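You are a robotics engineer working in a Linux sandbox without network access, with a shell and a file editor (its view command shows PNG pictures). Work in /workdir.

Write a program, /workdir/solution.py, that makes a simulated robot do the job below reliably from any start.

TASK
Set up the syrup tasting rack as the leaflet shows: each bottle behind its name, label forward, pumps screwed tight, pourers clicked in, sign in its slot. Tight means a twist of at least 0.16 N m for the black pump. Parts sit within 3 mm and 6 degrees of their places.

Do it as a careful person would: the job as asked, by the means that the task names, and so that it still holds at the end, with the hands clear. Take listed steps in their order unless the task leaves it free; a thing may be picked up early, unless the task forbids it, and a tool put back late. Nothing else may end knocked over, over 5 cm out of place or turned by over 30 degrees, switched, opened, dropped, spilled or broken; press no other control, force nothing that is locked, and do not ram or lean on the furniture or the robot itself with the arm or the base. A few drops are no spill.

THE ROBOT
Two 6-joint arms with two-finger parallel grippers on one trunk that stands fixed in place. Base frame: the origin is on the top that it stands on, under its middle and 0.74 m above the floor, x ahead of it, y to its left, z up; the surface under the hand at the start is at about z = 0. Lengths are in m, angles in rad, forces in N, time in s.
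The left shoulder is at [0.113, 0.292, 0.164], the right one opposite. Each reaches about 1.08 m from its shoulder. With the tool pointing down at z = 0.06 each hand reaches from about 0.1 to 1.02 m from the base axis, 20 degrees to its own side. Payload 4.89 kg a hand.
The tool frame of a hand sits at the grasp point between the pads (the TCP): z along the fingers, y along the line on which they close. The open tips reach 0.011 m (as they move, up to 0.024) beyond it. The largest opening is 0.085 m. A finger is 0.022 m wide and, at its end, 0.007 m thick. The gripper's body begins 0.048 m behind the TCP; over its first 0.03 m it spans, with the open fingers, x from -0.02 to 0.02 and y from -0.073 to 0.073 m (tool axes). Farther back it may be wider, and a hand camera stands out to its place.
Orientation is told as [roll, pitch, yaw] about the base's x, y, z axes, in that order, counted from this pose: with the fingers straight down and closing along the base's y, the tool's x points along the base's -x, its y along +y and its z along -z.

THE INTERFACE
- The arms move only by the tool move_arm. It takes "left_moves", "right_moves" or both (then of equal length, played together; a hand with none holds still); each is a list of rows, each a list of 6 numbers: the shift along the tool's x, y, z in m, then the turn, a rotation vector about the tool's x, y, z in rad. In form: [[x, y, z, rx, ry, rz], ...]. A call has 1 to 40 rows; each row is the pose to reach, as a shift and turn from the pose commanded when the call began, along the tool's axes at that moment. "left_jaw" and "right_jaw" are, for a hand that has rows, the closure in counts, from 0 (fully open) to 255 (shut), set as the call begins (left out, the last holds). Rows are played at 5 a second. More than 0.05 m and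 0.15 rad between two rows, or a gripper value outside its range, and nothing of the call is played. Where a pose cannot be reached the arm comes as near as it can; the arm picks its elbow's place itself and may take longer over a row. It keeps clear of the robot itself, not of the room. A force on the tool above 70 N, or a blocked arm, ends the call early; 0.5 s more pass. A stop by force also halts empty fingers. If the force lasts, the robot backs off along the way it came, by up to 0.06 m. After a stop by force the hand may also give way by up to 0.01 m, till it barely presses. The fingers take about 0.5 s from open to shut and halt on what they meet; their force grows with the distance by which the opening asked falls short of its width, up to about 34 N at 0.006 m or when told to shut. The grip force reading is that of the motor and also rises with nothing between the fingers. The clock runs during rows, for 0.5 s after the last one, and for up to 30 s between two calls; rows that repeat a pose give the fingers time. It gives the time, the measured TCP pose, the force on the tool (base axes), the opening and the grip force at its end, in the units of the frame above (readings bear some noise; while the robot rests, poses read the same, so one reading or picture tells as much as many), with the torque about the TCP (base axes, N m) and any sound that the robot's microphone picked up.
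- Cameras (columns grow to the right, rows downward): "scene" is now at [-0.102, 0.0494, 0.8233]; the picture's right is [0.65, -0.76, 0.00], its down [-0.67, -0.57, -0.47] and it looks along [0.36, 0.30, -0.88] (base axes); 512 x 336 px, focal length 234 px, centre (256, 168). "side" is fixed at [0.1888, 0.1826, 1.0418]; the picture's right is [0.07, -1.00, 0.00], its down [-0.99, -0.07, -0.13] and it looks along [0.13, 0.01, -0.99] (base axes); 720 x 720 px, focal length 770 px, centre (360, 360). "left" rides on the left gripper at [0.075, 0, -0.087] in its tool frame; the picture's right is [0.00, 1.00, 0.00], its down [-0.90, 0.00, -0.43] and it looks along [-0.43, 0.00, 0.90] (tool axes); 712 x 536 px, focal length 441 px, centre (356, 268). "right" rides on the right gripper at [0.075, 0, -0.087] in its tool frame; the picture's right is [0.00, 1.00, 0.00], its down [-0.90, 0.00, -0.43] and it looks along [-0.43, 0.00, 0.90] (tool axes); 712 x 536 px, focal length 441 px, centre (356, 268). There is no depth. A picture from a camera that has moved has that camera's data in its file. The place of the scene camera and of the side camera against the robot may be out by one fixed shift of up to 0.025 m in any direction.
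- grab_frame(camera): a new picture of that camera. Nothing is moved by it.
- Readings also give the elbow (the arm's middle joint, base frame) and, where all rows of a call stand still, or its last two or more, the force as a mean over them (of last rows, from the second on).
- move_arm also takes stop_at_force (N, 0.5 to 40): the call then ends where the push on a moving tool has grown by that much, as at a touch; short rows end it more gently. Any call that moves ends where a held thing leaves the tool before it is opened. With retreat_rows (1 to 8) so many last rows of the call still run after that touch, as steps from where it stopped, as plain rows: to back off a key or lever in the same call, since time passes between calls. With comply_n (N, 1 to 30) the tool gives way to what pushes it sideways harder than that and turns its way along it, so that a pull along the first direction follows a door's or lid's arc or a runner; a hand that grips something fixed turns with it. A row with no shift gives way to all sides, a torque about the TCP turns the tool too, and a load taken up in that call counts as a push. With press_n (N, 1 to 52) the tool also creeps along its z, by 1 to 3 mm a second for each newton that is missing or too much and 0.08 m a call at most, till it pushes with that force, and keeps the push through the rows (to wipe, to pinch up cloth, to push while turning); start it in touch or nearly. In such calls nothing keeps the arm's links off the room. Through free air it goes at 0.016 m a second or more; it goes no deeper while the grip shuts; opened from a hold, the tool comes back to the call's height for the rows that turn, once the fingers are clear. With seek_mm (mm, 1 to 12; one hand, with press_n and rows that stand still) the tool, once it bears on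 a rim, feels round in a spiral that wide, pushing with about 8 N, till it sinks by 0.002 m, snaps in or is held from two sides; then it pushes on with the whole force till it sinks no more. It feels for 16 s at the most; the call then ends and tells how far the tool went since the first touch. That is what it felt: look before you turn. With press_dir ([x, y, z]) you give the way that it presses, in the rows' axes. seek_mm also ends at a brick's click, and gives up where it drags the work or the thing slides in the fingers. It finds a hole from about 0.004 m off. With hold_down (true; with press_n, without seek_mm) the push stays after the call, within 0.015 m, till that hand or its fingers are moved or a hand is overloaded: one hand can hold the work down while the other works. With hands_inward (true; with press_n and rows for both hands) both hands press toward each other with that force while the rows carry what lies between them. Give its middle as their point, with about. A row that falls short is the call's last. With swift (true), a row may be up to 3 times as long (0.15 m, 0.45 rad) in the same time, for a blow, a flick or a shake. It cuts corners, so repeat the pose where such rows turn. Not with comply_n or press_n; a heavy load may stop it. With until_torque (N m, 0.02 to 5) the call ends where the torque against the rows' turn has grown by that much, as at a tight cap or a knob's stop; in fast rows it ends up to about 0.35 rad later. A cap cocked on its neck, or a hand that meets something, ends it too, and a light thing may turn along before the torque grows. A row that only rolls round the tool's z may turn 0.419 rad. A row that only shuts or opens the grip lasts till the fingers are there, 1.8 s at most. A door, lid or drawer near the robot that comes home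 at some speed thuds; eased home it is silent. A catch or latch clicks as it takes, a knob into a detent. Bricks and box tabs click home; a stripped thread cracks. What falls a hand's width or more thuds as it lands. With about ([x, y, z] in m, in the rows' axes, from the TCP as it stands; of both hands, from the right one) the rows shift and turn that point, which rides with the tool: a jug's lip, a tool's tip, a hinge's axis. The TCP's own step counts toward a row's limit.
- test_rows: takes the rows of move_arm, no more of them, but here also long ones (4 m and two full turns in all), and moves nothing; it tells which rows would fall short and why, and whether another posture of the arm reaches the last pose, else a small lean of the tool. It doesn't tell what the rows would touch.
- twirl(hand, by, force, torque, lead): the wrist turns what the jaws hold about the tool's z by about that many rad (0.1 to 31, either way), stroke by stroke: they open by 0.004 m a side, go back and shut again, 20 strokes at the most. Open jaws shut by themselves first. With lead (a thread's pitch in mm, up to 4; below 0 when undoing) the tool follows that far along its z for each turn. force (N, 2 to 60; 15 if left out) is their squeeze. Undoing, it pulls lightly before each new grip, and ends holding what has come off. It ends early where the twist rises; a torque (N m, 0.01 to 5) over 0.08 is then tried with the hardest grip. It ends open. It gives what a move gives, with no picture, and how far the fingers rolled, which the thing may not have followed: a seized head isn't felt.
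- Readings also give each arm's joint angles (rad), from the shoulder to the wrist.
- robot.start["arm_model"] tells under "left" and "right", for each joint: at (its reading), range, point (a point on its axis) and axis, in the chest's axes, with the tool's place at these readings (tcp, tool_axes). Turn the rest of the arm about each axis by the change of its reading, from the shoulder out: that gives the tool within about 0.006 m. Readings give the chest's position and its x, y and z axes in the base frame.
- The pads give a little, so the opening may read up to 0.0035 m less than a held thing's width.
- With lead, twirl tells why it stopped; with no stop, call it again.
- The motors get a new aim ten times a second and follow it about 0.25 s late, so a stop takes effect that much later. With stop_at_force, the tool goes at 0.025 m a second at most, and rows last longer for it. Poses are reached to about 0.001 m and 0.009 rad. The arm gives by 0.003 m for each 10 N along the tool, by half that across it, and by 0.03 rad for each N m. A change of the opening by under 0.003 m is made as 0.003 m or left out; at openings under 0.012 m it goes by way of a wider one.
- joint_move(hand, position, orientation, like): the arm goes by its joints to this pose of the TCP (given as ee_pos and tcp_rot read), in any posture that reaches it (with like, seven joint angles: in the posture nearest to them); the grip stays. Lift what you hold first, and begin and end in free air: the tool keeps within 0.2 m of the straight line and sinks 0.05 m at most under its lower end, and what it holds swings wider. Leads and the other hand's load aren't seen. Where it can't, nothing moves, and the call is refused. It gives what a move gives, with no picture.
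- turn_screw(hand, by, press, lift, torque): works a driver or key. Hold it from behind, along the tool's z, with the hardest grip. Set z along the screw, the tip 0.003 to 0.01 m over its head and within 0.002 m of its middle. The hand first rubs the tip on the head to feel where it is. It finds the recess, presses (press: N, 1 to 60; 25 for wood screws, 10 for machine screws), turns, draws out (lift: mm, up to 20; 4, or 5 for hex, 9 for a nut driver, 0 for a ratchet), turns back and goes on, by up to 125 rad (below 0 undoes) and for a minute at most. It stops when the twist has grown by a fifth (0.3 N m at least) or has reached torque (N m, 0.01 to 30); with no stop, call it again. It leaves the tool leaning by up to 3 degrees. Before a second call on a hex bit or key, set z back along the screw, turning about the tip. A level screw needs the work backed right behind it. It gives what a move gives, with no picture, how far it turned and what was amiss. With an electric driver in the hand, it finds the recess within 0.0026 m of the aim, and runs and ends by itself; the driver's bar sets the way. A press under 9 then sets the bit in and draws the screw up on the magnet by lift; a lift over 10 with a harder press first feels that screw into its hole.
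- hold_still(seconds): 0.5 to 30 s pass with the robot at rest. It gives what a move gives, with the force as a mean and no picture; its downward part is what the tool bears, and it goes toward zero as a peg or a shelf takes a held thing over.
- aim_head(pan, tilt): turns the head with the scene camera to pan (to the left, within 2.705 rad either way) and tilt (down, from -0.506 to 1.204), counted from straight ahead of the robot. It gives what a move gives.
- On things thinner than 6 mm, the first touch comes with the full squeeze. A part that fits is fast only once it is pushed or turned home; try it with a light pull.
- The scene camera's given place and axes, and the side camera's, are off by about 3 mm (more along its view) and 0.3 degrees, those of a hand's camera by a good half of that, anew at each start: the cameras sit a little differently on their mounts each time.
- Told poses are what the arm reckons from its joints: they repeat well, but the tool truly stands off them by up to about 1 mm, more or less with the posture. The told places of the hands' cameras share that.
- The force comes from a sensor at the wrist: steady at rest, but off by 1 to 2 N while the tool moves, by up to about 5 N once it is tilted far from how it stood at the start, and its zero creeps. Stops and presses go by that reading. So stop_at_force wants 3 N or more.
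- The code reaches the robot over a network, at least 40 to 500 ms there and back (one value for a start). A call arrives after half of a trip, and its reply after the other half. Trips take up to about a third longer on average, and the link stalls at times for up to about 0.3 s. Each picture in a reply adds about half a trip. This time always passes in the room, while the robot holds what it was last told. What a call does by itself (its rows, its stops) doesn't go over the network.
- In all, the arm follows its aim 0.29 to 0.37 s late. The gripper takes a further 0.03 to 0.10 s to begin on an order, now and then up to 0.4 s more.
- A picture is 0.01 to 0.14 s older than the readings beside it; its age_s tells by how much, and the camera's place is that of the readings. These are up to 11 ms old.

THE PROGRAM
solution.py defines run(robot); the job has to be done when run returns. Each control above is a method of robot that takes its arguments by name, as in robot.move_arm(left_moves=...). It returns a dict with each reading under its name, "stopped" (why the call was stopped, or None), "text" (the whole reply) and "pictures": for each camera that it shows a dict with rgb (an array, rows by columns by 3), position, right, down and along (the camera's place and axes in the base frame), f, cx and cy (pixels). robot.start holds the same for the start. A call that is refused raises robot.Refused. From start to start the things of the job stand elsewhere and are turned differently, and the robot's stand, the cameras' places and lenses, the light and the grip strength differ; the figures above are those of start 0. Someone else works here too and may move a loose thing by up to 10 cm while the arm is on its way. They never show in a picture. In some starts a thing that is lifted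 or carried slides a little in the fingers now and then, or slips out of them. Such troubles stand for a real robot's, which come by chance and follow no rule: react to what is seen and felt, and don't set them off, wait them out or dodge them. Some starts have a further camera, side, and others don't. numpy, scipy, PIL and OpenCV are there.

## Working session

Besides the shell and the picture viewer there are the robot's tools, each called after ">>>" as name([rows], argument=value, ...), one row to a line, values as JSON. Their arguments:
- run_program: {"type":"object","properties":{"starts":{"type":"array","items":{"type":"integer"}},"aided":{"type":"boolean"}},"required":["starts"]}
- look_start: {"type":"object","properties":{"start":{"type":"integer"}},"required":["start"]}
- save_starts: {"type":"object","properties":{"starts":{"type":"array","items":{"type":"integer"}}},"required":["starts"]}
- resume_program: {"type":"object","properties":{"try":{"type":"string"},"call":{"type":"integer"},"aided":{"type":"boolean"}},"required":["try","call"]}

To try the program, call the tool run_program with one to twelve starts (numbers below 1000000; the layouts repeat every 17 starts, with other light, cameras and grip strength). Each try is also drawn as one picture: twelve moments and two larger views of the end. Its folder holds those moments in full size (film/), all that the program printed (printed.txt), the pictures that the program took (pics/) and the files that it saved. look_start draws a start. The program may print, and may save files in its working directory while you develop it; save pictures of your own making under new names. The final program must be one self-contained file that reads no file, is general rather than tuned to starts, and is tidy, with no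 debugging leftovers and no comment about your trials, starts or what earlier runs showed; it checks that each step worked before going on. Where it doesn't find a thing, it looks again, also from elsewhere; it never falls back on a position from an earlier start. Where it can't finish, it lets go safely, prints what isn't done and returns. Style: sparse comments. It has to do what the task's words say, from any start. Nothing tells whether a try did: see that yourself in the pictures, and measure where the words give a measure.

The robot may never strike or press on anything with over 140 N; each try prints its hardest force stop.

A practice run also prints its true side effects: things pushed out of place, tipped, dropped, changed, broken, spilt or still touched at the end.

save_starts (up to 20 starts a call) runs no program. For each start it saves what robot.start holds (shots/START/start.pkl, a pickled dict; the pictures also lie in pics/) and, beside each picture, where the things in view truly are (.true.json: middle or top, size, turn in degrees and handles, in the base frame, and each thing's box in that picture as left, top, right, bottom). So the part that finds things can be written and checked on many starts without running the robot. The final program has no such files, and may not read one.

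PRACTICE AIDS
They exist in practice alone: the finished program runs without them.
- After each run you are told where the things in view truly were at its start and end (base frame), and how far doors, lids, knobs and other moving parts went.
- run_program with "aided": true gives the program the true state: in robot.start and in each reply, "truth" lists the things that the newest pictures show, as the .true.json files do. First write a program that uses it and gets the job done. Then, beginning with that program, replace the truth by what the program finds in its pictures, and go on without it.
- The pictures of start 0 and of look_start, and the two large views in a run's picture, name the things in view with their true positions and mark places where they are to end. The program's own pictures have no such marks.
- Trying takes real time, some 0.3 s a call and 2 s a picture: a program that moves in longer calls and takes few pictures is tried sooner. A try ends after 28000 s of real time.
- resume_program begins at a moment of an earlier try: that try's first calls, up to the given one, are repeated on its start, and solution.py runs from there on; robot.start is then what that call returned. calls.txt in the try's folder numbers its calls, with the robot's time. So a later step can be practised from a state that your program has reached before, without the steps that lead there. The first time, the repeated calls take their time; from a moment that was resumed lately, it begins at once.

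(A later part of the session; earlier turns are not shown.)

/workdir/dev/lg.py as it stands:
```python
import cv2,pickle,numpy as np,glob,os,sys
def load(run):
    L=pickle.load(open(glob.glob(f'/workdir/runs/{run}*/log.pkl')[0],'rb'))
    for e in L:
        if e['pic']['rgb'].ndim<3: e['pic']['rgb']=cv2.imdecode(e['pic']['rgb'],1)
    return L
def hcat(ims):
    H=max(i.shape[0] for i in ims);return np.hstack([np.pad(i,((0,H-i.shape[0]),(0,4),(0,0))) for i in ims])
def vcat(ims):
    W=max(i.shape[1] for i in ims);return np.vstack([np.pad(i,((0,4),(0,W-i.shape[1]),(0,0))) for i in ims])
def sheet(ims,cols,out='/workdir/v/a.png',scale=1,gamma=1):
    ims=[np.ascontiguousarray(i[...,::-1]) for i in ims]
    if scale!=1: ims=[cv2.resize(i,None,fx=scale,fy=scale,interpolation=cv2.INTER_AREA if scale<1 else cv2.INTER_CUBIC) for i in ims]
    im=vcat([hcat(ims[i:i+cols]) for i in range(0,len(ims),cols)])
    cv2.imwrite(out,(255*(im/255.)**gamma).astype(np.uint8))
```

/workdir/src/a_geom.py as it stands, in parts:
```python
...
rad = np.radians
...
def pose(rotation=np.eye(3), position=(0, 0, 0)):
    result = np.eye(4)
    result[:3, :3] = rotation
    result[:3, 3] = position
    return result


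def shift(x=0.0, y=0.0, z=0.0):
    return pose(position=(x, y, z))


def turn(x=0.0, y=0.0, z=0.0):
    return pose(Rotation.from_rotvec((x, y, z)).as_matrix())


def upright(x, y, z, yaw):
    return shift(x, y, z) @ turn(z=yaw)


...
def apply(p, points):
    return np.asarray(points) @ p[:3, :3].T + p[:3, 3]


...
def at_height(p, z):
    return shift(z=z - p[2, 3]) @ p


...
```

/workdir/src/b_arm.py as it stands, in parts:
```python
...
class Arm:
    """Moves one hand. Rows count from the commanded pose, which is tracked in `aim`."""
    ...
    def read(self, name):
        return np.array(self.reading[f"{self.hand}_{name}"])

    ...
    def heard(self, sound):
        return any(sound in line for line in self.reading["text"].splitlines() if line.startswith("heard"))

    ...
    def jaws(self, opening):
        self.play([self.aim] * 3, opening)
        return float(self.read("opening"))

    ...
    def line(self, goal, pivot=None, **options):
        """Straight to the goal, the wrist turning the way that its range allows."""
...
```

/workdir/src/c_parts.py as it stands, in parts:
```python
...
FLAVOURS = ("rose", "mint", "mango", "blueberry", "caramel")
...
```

```bash
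cd /workdir && awk '$2>262 && $2<282' runs/016_start107/calls.txt | tr '\n' ';'; cat > dev/p1.py <<'E'

def run(robot):
    arm=Arm(robot,'right',robot.start)
    def say(t): print(t,arm.pose()[:3,3].round(4),arm.read('contact_force'),arm.read('torque'),arm.read('opening'),[l[:90] for l in arm.reading['text'].splitlines() if l.startswith(('heard','stopped'))])
    def tr():
        g=robot.grab_frame(camera='right')
        print([(t['name'][:6],t['centre'],t['yaw'],t['tilt'],t['foot_top_z']) for t in g['truth'] if abs(t['centre'][0]-.265)<.01 and t['centre'][1]>.28])
    say('start');tr()
    arm.line(shift(z=0.012)@arm.aim,step=0.003);say('up');tr()
E
cat src/a_geom.py src/b_arm.py dev/p1.py > solution.py
```

```text
153 264.2 s move_arm;154 264.3 s grab_frame;155 265.9 s move_arm;156 265.9 s grab_frame;157 267.3 s move_arm;158 269.2 s move_arm;159 271.3 s move_arm;160 272.6 s move_arm;161 272.7 s grab_frame;162 273.6 s move_arm;163 275.6 s move_arm;164 277.1 s move_arm;165 279.0 s move_arm;166 280.9 s move_arm;
```

>>> resume_program(try="runs/016_start107", call=163, aided=true)

```text
start 107: the program ran to its end; ended at 278 s after 3 calls; force stops 0; side effects: syrup pourer0 is still touched; picture: runs/019_start107/film.png
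truly, at the start (base frame, m): tasting rack middle [0.194, 0.216, 0.02], turned -131.0 degrees; rose sample bottle middle [0.371, 0.194, 0.056], turned 142.0 degrees; mint sample bottle middle [0.412, 0.082, 0.056], turned -141.0 degrees; mango sample bottle middle [0.28, 0.152, 0.056], turned -145.0 degrees; blueberry sample bottle middle [0.436, 0.313, 0.056], turned -141.0 degrees; caramel sample bottle middle [0.468, 0.155, 0.056], turned -157.0 degrees; tasting sign middle [0.117, -0.061, 0.061], turned -126.0 degrees; black pump middle [0.34, 0.026, 0.084], turned 45.0 degrees; black pump middle [0.292, -0.022, 0.084], turned 45.0 degrees; black pump middle [0.244, -0.07, 0.084], turned 45.0 degrees; steel pourer middle [0.229, 0.078, 0.045], turned -135.0 degrees; steel pourer middle [0.182, 0.032, 0.045], turned -135.0 degrees; leaflet middle [0.561, -0.017, 0.133], turned -136.0 degrees; pump stand middle [0.282, -0.012, 0.052], turned -45.0 degrees; pourer block middle [0.207, 0.054, 0.013], turned -135.0 degrees
truly, at the end (base frame, m): tasting rack middle [0.194, 0.216, 0.02], turned -131.0 degrees; rose sample bottle middle [0.313, 0.353, 0.066], turned -131.0 degrees; mint sample bottle middle [0.265, 0.298, 0.066], turned -131.0 degrees; mango sample bottle middle [0.218, 0.243, 0.066], turned -131.0 degrees; blueberry sample bottle middle [0.171, 0.189, 0.066], turned -131.0 degrees; caramel sample bottle middle [0.124, 0.135, 0.066], turned -131.0 degrees; tasting sign middle [0.117, -0.061, 0.061], turned -126.0 degrees; black pump middle [0.302, 0.362, 0.095], turned -131.0 degrees; black pump middle [0.207, 0.253, 0.095], turned -131.0 degrees; black pump middle [0.113, 0.144, 0.095], turned -131.0 degrees; steel pourer middle [0.264,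 0.299, 0.155], turned -131.0 degrees; steel pourer middle [0.182, 0.032, 0.045], turned -135.0 degrees; pourer block middle [0.207, 0.054, 0.013], turned -135.0 degrees; pump stand middle [0.282, -0.012, 0.052], turned -45.0 degrees; sign rest middle [0.117, -0.061, 0.013], turned -126.0 degrees; leaflet middle [0.561, -0.017, 0.133], turned -136.0 degrees
start [0.265  0.2978 0.1485] [ 0.  -0.1  1.4] [0.05 0.   0.03] 0.0281 ['stopped in row 6 (right hand): the force on the tool changed by as much as was asked; the ']
[('mint s', [0.265, 0.298, 0.066], -131.0, 0, [0.01, 0.122]), ('steel ', [0.264, 0.299, 0.143], -131.0, 0, [0.105, 0.181])]
up [0.2653 0.2975 0.1601] [ 0.   0.3 -0.5] [ 0.02  0.01 -0.01] 0.0281 []
[('mint s', [0.265, 0.298, 0.066], -131.0, 0, [0.01, 0.122]), ('steel ', [0.264, 0.299, 0.155], -131.0, 0, [0.117, 0.193])]
```

```bash
cd /workdir && cat > dev/p1.py <<'E'

def run(robot):
    arm=Arm(robot,'right',robot.start)
    def say(t): print(t,arm.pose()[:3,3].round(4),arm.read('contact_force'),arm.read('torque'),[l[:30] for l in arm.reading['text'].splitlines() if l.startswith(('heard','stopped'))])
    def tr():
        g=robot.grab_frame(camera='right')
        print('   ',[(t['name'][:6],t['centre'],t['yaw'],t['tilt']) for t in g['truth'] if abs(t['centre'][0]-.265)<.01 and t['centre'][1]>.28])
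    say('start');top=arm.aim
    arm.jaws(0.044);arm.line(at_height(top,0.148));arm.jaws(0);say('grip');g=arm.aim
    for i in range(5):
        arm.line(shift(z=0.003)@arm.aim);say('up');tr()
    arm.line(shift(z=-0.006)@g,step=0.004,stop_at_force=4);say('touch')
    for i in range(8):
        arm.line(shift(z=-0.002)@arm.aim);say('push')
        if arm.heard('snap'): break
    tr()
E
cat src/a_geom.py src/b_arm.py dev/p1.py > solution.py
```

```text
(no output)
```

>>> resume_program(try="runs/016_start107", call=166, aided=true)

```text
start 107: the program ran to its end; ended at 299 s after 23 calls; force stops 0; side effects: syrup pourer0 is still touched; picture: runs/020_start107/film.png
truly, at the start (base frame, m): tasting rack middle [0.194, 0.216, 0.02], turned -131.0 degrees; rose sample bottle middle [0.371, 0.194, 0.056], turned 142.0 degrees; mint sample bottle middle [0.412, 0.082, 0.056], turned -141.0 degrees; mango sample bottle middle [0.28, 0.152, 0.056], turned -145.0 degrees; blueberry sample bottle middle [0.436, 0.313, 0.056], turned -141.0 degrees; caramel sample bottle middle [0.468, 0.155, 0.056], turned -157.0 degrees; tasting sign middle [0.117, -0.061, 0.061], turned -126.0 degrees; black pump middle [0.34, 0.026, 0.084], turned 45.0 degrees; black pump middle [0.292, -0.022, 0.084], turned 45.0 degrees; black pump middle [0.244, -0.07, 0.084], turned 45.0 degrees; steel pourer middle [0.229, 0.078, 0.045], turned -135.0 degrees; steel pourer middle [0.182, 0.032, 0.045], turned -135.0 degrees; leaflet middle [0.561, -0.017, 0.133], turned -136.0 degrees; pump stand middle [0.282, -0.012, 0.052], turned -45.0 degrees; pourer block middle [0.207, 0.054, 0.013], turned -135.0 degrees
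truly, at the end (base frame, m): tasting rack middle [0.194, 0.216, 0.02], turned -131.0 degrees; rose sample bottle middle [0.313, 0.353, 0.066], turned -131.0 degrees; mint sample bottle middle [0.265, 0.298, 0.066], turned -131.0 degrees; mango sample bottle middle [0.218, 0.243, 0.066], turned -131.0 degrees; blueberry sample bottle middle [0.171, 0.189, 0.066], turned -131.0 degrees; caramel sample bottle middle [0.124, 0.135, 0.066], turned -131.0 degrees; tasting sign middle [0.117, -0.061, 0.061], turned -126.0 degrees; black pump middle [0.302, 0.362, 0.095], turned -131.0 degrees; black pump middle [0.207, 0.253, 0.095], turned -131.0 degrees; black pump middle [0.113, 0.144, 0.095], turned -131.0 degrees; steel pourer middle [0.264, 0.299, 0.143], turned -131.0 degrees; steel pourer middle [0.182, 0.032, 0.045], turned -135.0 degrees; pourer block middle [0.207, 0.054, 0.013], turned -135.0 degrees; pump stand middle [0.282, -0.012, 0.052], turned -45.0 degrees; sign rest middle [0.117, -0.061, 0.013], turned -126.0 degrees; leaflet middle [0.561, -0.017, 0.133], turned -136.0 degrees
start [0.2652 0.2968 0.1682] [-0.1  0.   0. ] [-0.01 -0.01 -0.01] []
grip [0.2648 0.2965 0.1477] [0.3 0.1 0.9] [-0.04  0.02  0.02] []
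up [0.2644 0.2963 0.1495] [-0.1 -0.1 -3.2] [ 0.   -0.01  0.  ] []
    [('mint s', [0.265, 0.297, 0.068], -131.0, 0), ('steel ', [0.263, 0.298, 0.145], -131.0, 0)]
up [0.2646 0.2963 0.1525] [ 0.2  0.2 -3.6] [-0.03  0.03  0.  ] []
    [('mint s', [0.265, 0.297, 0.071], -131.0, 0), ('steel ', [0.263, 0.298, 0.148], -131.0, 0)]
up [0.2645 0.2964 0.1564] [ 0.  -0.1 -2.9] [ 0.01  0.   -0.01] []
    [('mint s', [0.265, 0.297, 0.075], -131.0, 0), ('steel ', [0.263, 0.298, 0.152], -131.0, 0)]
up [0.2646 0.2963 0.1594] [ 0.1  0.3 -3.4] [-0.05  0.02 -0.01] []
    [('mint s', [0.265, 0.298, 0.078], -131.0, 0), ('steel ', [0.263, 0.298, 0.155], -131.0, 0)]
up [0.2648 0.2964 0.1624] [ 0.1 -0.3 -3.6] [0.02 0.02 0.  ] []
    [('mint s', [0.265, 0.298, 0.081], -131.0, 0), ('steel ', [0.263, 0.298, 0.158], -131.0, 0)]
touch [0.265  0.2971 0.1477] [ 0.5  0.1 -2.3] [0.02 0.06 0.03] ['stopped in row 6 (right hand):']
push [0.2651 0.2973 0.1477] [0.7 0.  2. ] [0.02 0.07 0.03] []
push [0.2652 0.2974 0.1476] [ 0.7 -0.3  6.4] [-0.06  0.13  0.03] []
push [0.2651 0.2973 0.1476] [ 1.4  0.6 10.2] [-0.06  0.14  0.04] []
push [0.2653 0.2974 0.1476] [-0.2 -2.6 14.6] [-0.06  0.15  0.04] []
push [0.2652 0.2973 0.1475] [ 0.5 -1.1 17.6] [-0.01  0.1   0.03] []
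push [0.2653 0.2972 0.146 ] [-0.5 -1.3 18.9] [ 0.01 -0.01  0.02] []
push [0.2653 0.2974 0.1445] [-0.4 -0.8 18. ] [-0.05 -0.02  0.01] []
push [0.2652 0.2974 0.1427] [-0.4 -1.2 19.3] [-0.07  0.01  0.01] []
    [('mint s', [0.265, 0.298, 0.066], -131.0, 0), ('steel ', [0.264, 0.299, 0.143], -131.0, 0)]
```

```bash
cd /workdir && cat > dev/p1.py <<'E'

def run(robot):
    print(robot.start['time'],[l[:200] for l in robot.start['text'].splitlines() if not l.startswith(('left_','right_','chest','head'))])
E
cat src/a_geom.py src/b_arm.py dev/p1.py > solution.py
```

```text
(no output)
```

>>> resume_program(try="runs/016_start107", call=164, aided=true)

```text
start 107: the program ran to its end; ended at 277 s after 0 calls; force stops 0; side effects: none; picture: runs/021_start107/film.png
truly, at the start (base frame, m): tasting rack middle [0.194, 0.216, 0.02], turned -131.0 degrees; rose sample bottle middle [0.371, 0.194, 0.056], turned 142.0 degrees; mint sample bottle middle [0.412, 0.082, 0.056], turned -141.0 degrees; mango sample bottle middle [0.28, 0.152, 0.056], turned -145.0 degrees; blueberry sample bottle middle [0.436, 0.313, 0.056], turned -141.0 degrees; caramel sample bottle middle [0.468, 0.155, 0.056], turned -157.0 degrees; tasting sign middle [0.117, -0.061, 0.061], turned -126.0 degrees; black pump middle [0.34, 0.026, 0.084], turned 45.0 degrees; black pump middle [0.292, -0.022, 0.084], turned 45.0 degrees; black pump middle [0.244, -0.07, 0.084], turned 45.0 degrees; steel pourer middle [0.229, 0.078, 0.045], turned -135.0 degrees; steel pourer middle [0.182, 0.032, 0.045], turned -135.0 degrees; leaflet middle [0.561, -0.017, 0.133], turned -136.0 degrees; pump stand middle [0.282, -0.012, 0.052], turned -45.0 degrees; pourer block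 middle [0.207, 0.054, 0.013], turned -135.0 degrees
truly, at the end (base frame, m): tasting rack middle [0.194, 0.216, 0.02], turned -131.0 degrees; rose sample bottle middle [0.313, 0.353, 0.066], turned -131.0 degrees; mint sample bottle middle [0.265, 0.298, 0.066], turned -131.0 degrees; mango sample bottle middle [0.218, 0.243, 0.066], turned -131.0 degrees; blueberry sample bottle middle [0.171, 0.189, 0.066], turned -131.0 degrees; caramel sample bottle middle [0.124, 0.135, 0.066], turned -131.0 degrees; tasting sign middle [0.117, -0.061, 0.061], turned -126.0 degrees; black pump middle [0.302, 0.362, 0.095], turned -131.0 degrees; black pump middle [0.207, 0.253, 0.095], turned -131.0 degrees; black pump middle [0.113, 0.144, 0.095], turned -131.0 degrees; steel pourer middle [0.264, 0.299, 0.143], turned -131.0 degrees; steel pourer middle [0.182, 0.032, 0.045], turned -135.0 degrees; pourer block middle [0.207, 0.054, 0.013], turned -135.0 degrees; pump stand middle [0.282, -0.012, 0.052], turned -45.0 degrees; sign rest middle [0.117, -0.061, 0.013], turned -126.0 degrees; leaflet middle [0.561, -0.017, 0.133], turned -136.0 degrees
277.1 ['time: 277.1', "right joints allow a turn about the tool's z of: [5.061, -1.047]", 'heard: snap']
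```

```bash
cd /workdir
cat >> dev/lg.py <<'E'
exec(open('/workdir/src/a_geom.py').read()+open('/workdir/src/b_arm.py').read()+open('/workdir/src/c_parts.py').read())
def truth_pose(t):
    n=t['name'];c=t['centre'];P=upright(*c,rad(t['yaw']))
    if 'bottle' in n: return P@shift(z=-0.056)
    if n=='black pump': return P@shift(0,0.014,0.0195)
    if n=='steel pourer': return P@shift(0,0.0015,-0.020)
    if n=='tasting sign': return P@shift(z=-0.055)
    if n=='pump stand': return at_height(P,0)@turn(z=np.pi/2)
    return at_height(P,0)
def tp(e,name): return [truth_pose(t) for t in e['truth'] if name in t['name']]
def proj(p,X):
    d=np.asarray(X)-p['position'];z=d@p['along']
    return np.stack([p['cx']+p['f']*(d@p['right'])/z,p['cy']+p['f']*(d@p['down'])/z],-1)-0.5
RUNS=[os.path.basename(d) for d in sorted(glob.glob('/workdir/runs/01[3-6]_*'))]
def loadtag(run,tags,cam='right'):
    L=[e for e in pickle.load(open(glob.glob(f'/workdir/runs/{run}*/log.pkl')[0],'rb')) if e['tag'] in tags and e['cam']==cam]
    for e in L: e['pic']['rgb']=cv2.imdecode(e['pic']['rgb'],1)
    return L
E
python3 - <<'E'
exec(open('/workdir/dev/lg.py').read())
import matplotlib; matplotlib.use('Agg'); import matplotlib.pyplot as plt
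S={n:[] for n in FLAVOURS+('wood',)}
for run in RUNS:
    L=loadtag(run,('survey',));ws=[]
    for e in L:
        im=e['pic']['rgb'].astype(np.float32);p=im[::4,::4].reshape(-1,3);l=p.mean(1);p=p[l>np.percentile(l,50)];ws.append(np.median(p,0))
    print(run,e['pic']['f'],np.round(np.median(ws,0)),np.round([w.mean() for w in ws]))
    for e,w in zip(L,ws):
        im=cv2.GaussianBlur(e['pic']['rgb'].astype(np.float32),(0,0),1)/w
        def samp(X):
            uv=proj(e['pic'],X).round().astype(int);ok=(uv[:,0]>0)&(uv[:,0]<711)&(uv[:,1]>0)&(uv[:,1]<330)
            return im[uv[ok,1],uv[ok,0]]
        for n in FLAVOURS:
            for P in tp(e,n):
                c=samp(apply(P,[(x,y,.07) for x in np.linspace(-.02,.02,9) for y in np.linspace(-.02,.02,9)]))
                if len(c)>60: S[n].append(np.median(c,0))
        for P in tp(e,'tasting rack'):
            S['wood']+=list(samp(apply(P,[(x,y,.04) for x in np.linspace(-.2,.2,4) for y in(-.034,.034)])))
        for P in tp(e,'pourer block'): S['wood']+=list(samp(apply(P,[(0,0,.025)])))
        for P in tp(e,'sign rest'): S['wood']+=list(samp(apply(P,[(0,.02,.008)])))
fig,ax=plt.subplots(1,2,figsize=(15,7))
for n,c in zip(S,('m','g','y','b','r','k')):
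    v=np.array(S[n]);u=(v[:,0]-v[:,1]);w=(v[:,0]+v[:,1])/2-v[:,2];m=v.mean(1)
    ax[0].plot(u/m,w/m,c+'.',ms=3);ax[1].plot(np.hypot(u,w)/m,m,c+'.',ms=3)
ax[0].grid();ax[1].grid();plt.tight_layout();plt.savefig('v/a.png',dpi=80)
E
```

```text
Traceback (most recent call last):
  File "<stdin>", line 2, in <module>
ModuleNotFoundError: No module named 'matplotlib'
```

View /workdir/v/a.png

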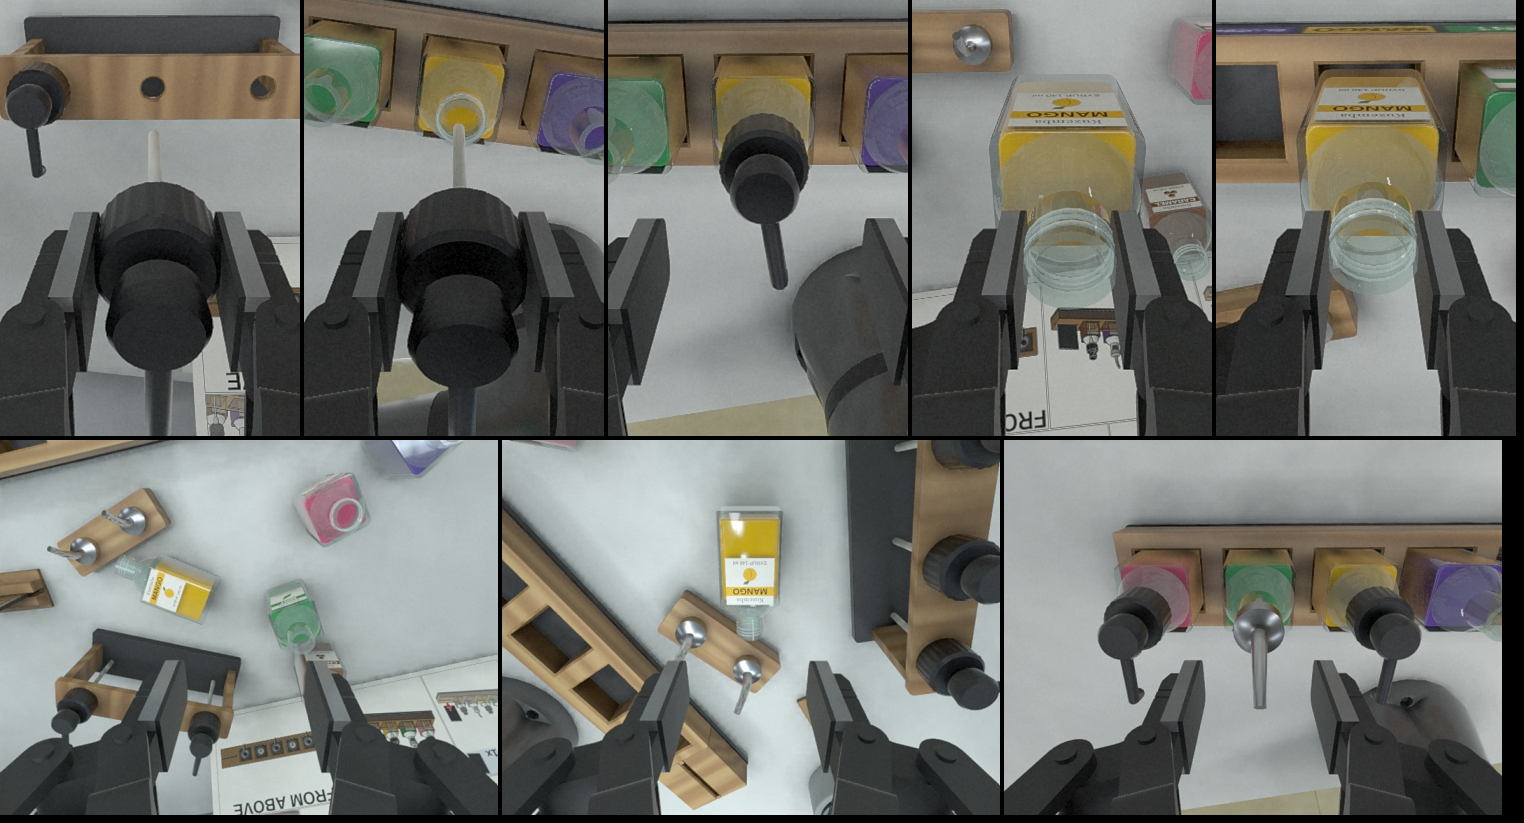

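```bash
cd /workdir && python3 - <<'E'
exec(open('/workdir/dev/lg.py').read())
S={n:[] for n in FLAVOURS+('wood',)};W=[]
for run in RUNS:
    L=loadtag(run,('survey',));ws=[]
    for e in L:
        im=e['pic']['rgb'].astype(np.float32);p=im[::4,::4].reshape(-1,3);l=p.mean(1);p=p[l>np.percentile(l,50)];ws.append(np.median(p,0))
    W.append((e['pic']['f'],*np.median(ws,0),np.ptp([w.mean() for w in ws])))
    for e,w in zip(L,ws):
        im=cv2.GaussianBlur(e['pic']['rgb'].astype(np.float32),(0,0),1)/w
        def samp(X):
            uv=proj(e['pic'],X).round().astype(int);ok=(uv[:,0]>0)&(uv[:,0]<711)&(uv[:,1]>0)&(uv[:,1]<330)
            return im[uv[ok,1],uv[ok,0]]
        for n in FLAVOURS:
            for P in tp(e,n):
                c=samp(apply(P,[(x,y,.07) for x in np.linspace(-.02,.02,9) for y in np.linspace(-.02,.02,9)]))
                if len(c)>60: S[n].append(np.median(c,0))
        for P in tp(e,'tasting rack'):
            S['wood']+=list(samp(apply(P,[(x,y,.04) for x in np.linspace(-.2,.2,4) for y in(-.034,.034)])))
        for P in tp(e,'pourer block'): S['wood']+=list(samp(apply(P,[(0,0,.025)])))
print('f,R,G,B,ptp',np.percentile(W,[0,50,100],axis=0).round())
for n in S:
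    v=np.array(S[n]);u=(v[:,0]-v[:,1])*.866;w=(v[:,0]+v[:,1])/2-v[:,2];m=v.mean(1)
    q=[1,5,25,50,75,95,99]
    print(n,len(v),'hue',np.percentile(np.degrees(np.arctan2(w,u))%360 if n in('mint','blueberry') else np.degrees(np.arctan2(w,u)),q).round(),'sat',np.percentile(np.hypot(u,w)/m,q).round(2),'lum',np.percentile(m,q).round(2))
ims=[]
for run in RUNS[7:19:2]:
    ims+=[e['pic']['rgb'][90:330,236:476] for e in loadtag(run,('hover',)) if e['part'] in FLAVOURS][:5]
sheet(ims[:24],8,scale=.8,gamma=.8)
E
```

```text
f,R,G,B,ptp [[441. 135. 137. 130.  11.]
 [441. 161. 171. 171.  19.]
 [441. 209. 204. 200.  45.]]
rose 75 hue [-32.  10.  16.  16.  18.  23.  31.] sat [0.02 0.03 0.32 0.4  0.43 0.47 0.49] lum [0.57 0.59 0.62 0.64 0.7  1.26 1.29]
mint 46 hue [163. 165. 166. 168. 169. 181. 203.] sat [0.18 0.23 0.33 0.34 0.36 0.37 0.37] lum [0.49 0.49 0.51 0.53 0.54 0.74 0.87]
mango 63 hue [-123.   62.   72.   73.   75.   87.   91.] sat [0.03 0.05 0.15 0.53 0.56 0.61 0.63] lum [0.64 0.65 0.67 0.7  1.05 1.38 1.43]
blueberry 35 hue [265. 269. 273. 274. 276. 277. 277.] sat [0.23 0.25 0.32 0.34 0.36 0.38 0.39] lum [0.49 0.5  0.52 0.54 0.55 0.61 0.68]
caramel 33 hue [-156. -130.   52.   53.   55.   57.   60.] sat [0.03 0.04 0.15 0.18 0.19 0.21 0.22] lum [0.46 0.46 0.49 0.5  0.55 0.85 0.87]
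wood 533 hue [56. 57. 58. 59. 61. 63. 63.] sat [0.36 0.39 0.43 0.46 0.5  0.55 0.57] lum [0.53 0.61 0.67 0.72 0.76 0.83 0.86]
```

View /workdir/v/a.png

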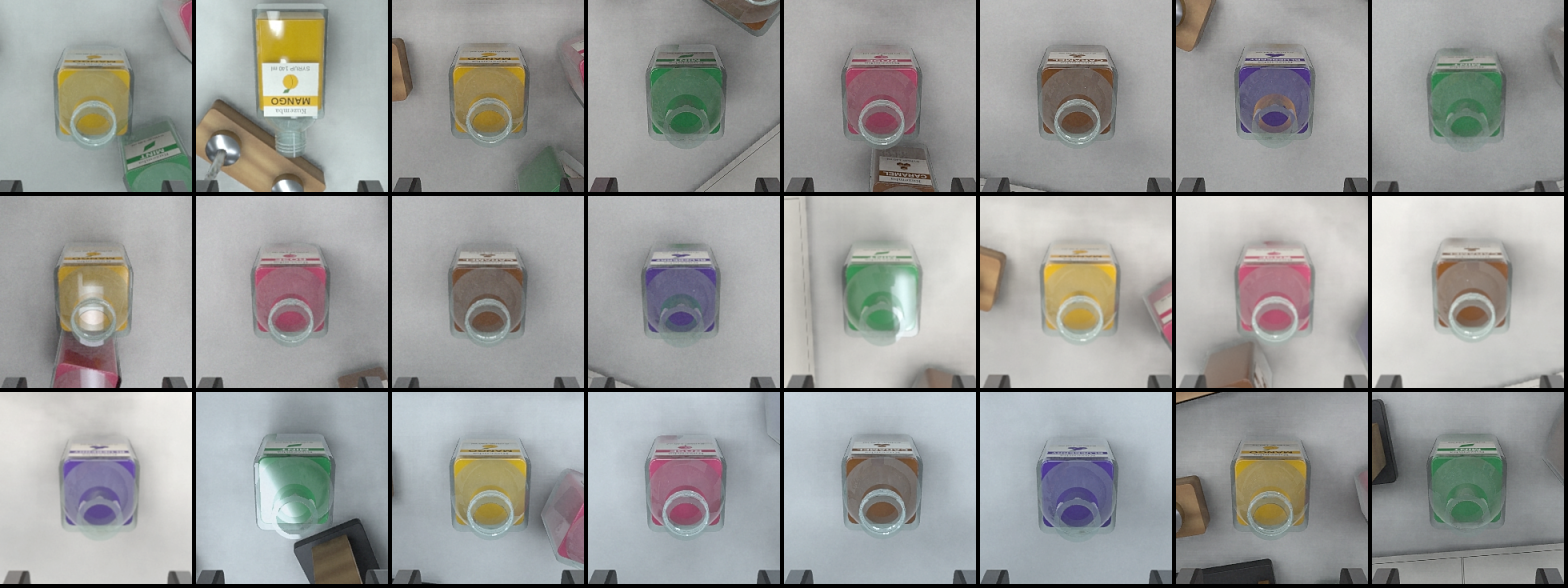

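```bash
cd /workdir && ls -la . src dev runs | head -150
```

```text
.:
total 52
drwxr-xr-x 10 agent agent 4096 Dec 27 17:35 .
drwxr-xr-x 22 root  root  4096 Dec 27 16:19 ..
drwxr-xr-x  2 agent agent 4096 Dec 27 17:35 __pycache__
drwxr-xr-x  2 agent agent 4096 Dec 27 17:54 dev
drwxr-xr-x  2 agent agent 4096 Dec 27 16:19 pics
drwxr-xr-x 56 agent agent 4096 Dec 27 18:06 runs
drwxr-xr-x 19 agent agent 4096 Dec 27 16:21 shots
-rw-r--r--  1 agent agent 7505 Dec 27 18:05 solution.py
drwxr-xr-x  2 agent agent 4096 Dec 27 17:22 src
drwxr-xr-x  3 agent agent 4096 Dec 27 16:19 start0
drwxr-xr-x  2 agent agent 4096 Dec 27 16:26 v

dev:
total 96
drwxr-xr-x  2 agent agent  4096 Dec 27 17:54 .
drwxr-xr-x 10 agent agent  4096 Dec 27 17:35 ..
-rw-r--r--  1 agent agent  9187 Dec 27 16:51 aid1.py
-rw-r--r--  1 agent agent 12118 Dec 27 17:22 aid2.py
-rw-r--r--  1 agent agent 11065 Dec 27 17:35 aid3.py
-rw-r--r--  1 agent agent  3874 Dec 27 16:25 base.py
-rw-r--r--  1 agent agent   895 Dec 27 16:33 common.py
-rw-r--r--  1 agent agent  2041 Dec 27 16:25 e2.py
-rw-r--r--  1 agent agent  2085 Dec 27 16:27 e3.py
-rw-r--r--  1 agent agent  2066 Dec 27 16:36 e4.py
-rw-r--r--  1 agent agent  1351 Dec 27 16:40 e5.py
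-rw-r--r--  1 agent agent   698 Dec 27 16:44 e6.py
-rw-r--r--  1 agent agent   672 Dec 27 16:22 kin.py
-rw-r--r--  1 agent agent  1925 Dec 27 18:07 lg.py
-rw-r--r--  1 agent agent  1321 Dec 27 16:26 meas.py
-rw-r--r--  1 agent agent   155 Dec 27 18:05 p1.py
-rw-r--r--  1 agent agent   609 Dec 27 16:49 t_kin.py
-rw-r--r--  1 agent agent   619 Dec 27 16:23 tile.py

runs:
total 224
drwxr-xr-x 56 agent agent 4096 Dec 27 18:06 .
drwxr-xr-x 10 agent agent 4096 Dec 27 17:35 ..
drwxr-xr-x  4 agent agent 4096 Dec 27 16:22 002_start1
drwxr-xr-x  3 agent agent 4096 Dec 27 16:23 003_start12
drwxr-xr-x  4 agent agent 4096 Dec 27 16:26 004_start12
drwxr-xr-x  4 agent agent 4096 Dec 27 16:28 005_start12
drwxr-xr-x  4 agent agent 4096 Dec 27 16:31 006_start12
drwxr-xr-x  4 agent agent 4096 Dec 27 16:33 007_start12
drwxr-xr-x  4 agent agent 4096 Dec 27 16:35 008_start12
drwxr-xr-x  4 agent agent 4096 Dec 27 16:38 009_start12
drwxr-xr-x  4 agent agent 4096 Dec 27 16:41 010_start4
drwxr-xr-x  4 agent agent 4096 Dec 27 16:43 011_start0
drwxr-xr-x  4 agent agent 4096 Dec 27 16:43 011_start1
drwxr-xr-x  4 agent agent 4096 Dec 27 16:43 011_start2
drwxr-xr-x  4 agent agent 4096 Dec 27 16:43 011_start3
drwxr-xr-x  4 agent agent 4096 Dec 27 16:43 011_start4
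drwxr-xr-x  4 agent agent 4096 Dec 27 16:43 011_start5
drwxr-xr-x  4 agent agent 4096 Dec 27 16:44 012_start23
drwxr-xr-x  4 agent agent 4096 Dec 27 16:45 012_start24
drwxr-xr-x  4 agent agent 4096 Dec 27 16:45 012_start25
drwxr-xr-x  4 agent agent 4096 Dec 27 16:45 012_start26
drwxr-xr-x  4 agent agent 4096 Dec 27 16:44 012_start27
drwxr-xr-x  4 agent agent 4096 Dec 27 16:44 012_start28
drwxr-xr-x  4 agent agent 4096 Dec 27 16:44 012_start29
drwxr-xr-x  4 agent agent 4096 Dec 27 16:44 012_start30
drwxr-xr-x  4 agent agent 4096 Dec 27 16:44 012_start31
drwxr-xr-x  4 agent agent 4096 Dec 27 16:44 012_start32
drwxr-xr-x  4 agent agent 4096 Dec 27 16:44 012_start33
drwxr-xr-x  4 agent agent 4096 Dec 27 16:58 013_start12
drwxr-xr-x  4 agent agent 4096 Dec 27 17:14 014_start34
drwxr-xr-x  4 agent agent 4096 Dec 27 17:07 014_start38
drwxr-xr-x  4 agent agent 4096 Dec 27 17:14 014_start40
drwxr-xr-x  4 agent agent 4096 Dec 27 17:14 014_start41
drwxr-xr-x  4 agent agent 4096 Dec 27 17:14 014_start43
drwxr-xr-x  4 agent agent 4096 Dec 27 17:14 014_start47
drwxr-xr-x  4 agent agent 4096 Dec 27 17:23 015_start55
drwxr-xr-x  4 agent agent 4096 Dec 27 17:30 015_start60
drwxr-xr-x  4 agent agent 4096 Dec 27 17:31 015_start62
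drwxr-xr-x  4 agent agent 4096 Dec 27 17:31 015_start64
drwxr-xr-x  4 agent agent 4096 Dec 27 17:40 016_start101
drwxr-xr-x  4 agent agent 4096 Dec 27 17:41 016_start102
drwxr-xr-x  4 agent agent 4096 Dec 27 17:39 016_start103
drwxr-xr-x  4 agent agent 4096 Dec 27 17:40 016_start104
drwxr-xr-x  4 agent agent 4096 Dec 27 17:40 016_start105
drwxr-xr-x  4 agent agent 4096 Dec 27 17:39 016_start106
drwxr-xr-x  4 agent agent 4096 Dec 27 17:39 016_start107
drwxr-xr-x  4 agent agent 4096 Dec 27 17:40 016_start108
drwxr-xr-x  4 agent agent 4096 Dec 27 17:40 016_start109
drwxr-xr-x  4 agent agent 4096 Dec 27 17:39 016_start110
drwxr-xr-x  4 agent agent 4096 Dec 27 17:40 016_start55
drwxr-xr-x  4 agent agent 4096 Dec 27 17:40 016_start64
drwxr-xr-x  4 agent agent 4096 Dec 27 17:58 017_start107
drwxr-xr-x  4 agent agent 4096 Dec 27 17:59 018_start107
drwxr-xr-x  4 agent agent 4096 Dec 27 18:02 019_start107
drwxr-xr-x  4 agent agent 4096 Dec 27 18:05 020_start107
drwxr-xr-x  3 agent agent 4096 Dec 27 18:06 021_start107

src:
total 24
drwxr-xr-x  2 agent agent 4096 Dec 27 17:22 .
drwxr-xr-x 10 agent agent 4096 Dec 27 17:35 ..
-rw-r--r--  1 agent agent 1304 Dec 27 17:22 a_geom.py
-rw-r--r--  1 agent agent 6046 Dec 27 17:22 b_arm.py
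-rw-r--r--  1 agent agent 2927 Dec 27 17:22 c_parts.py
```

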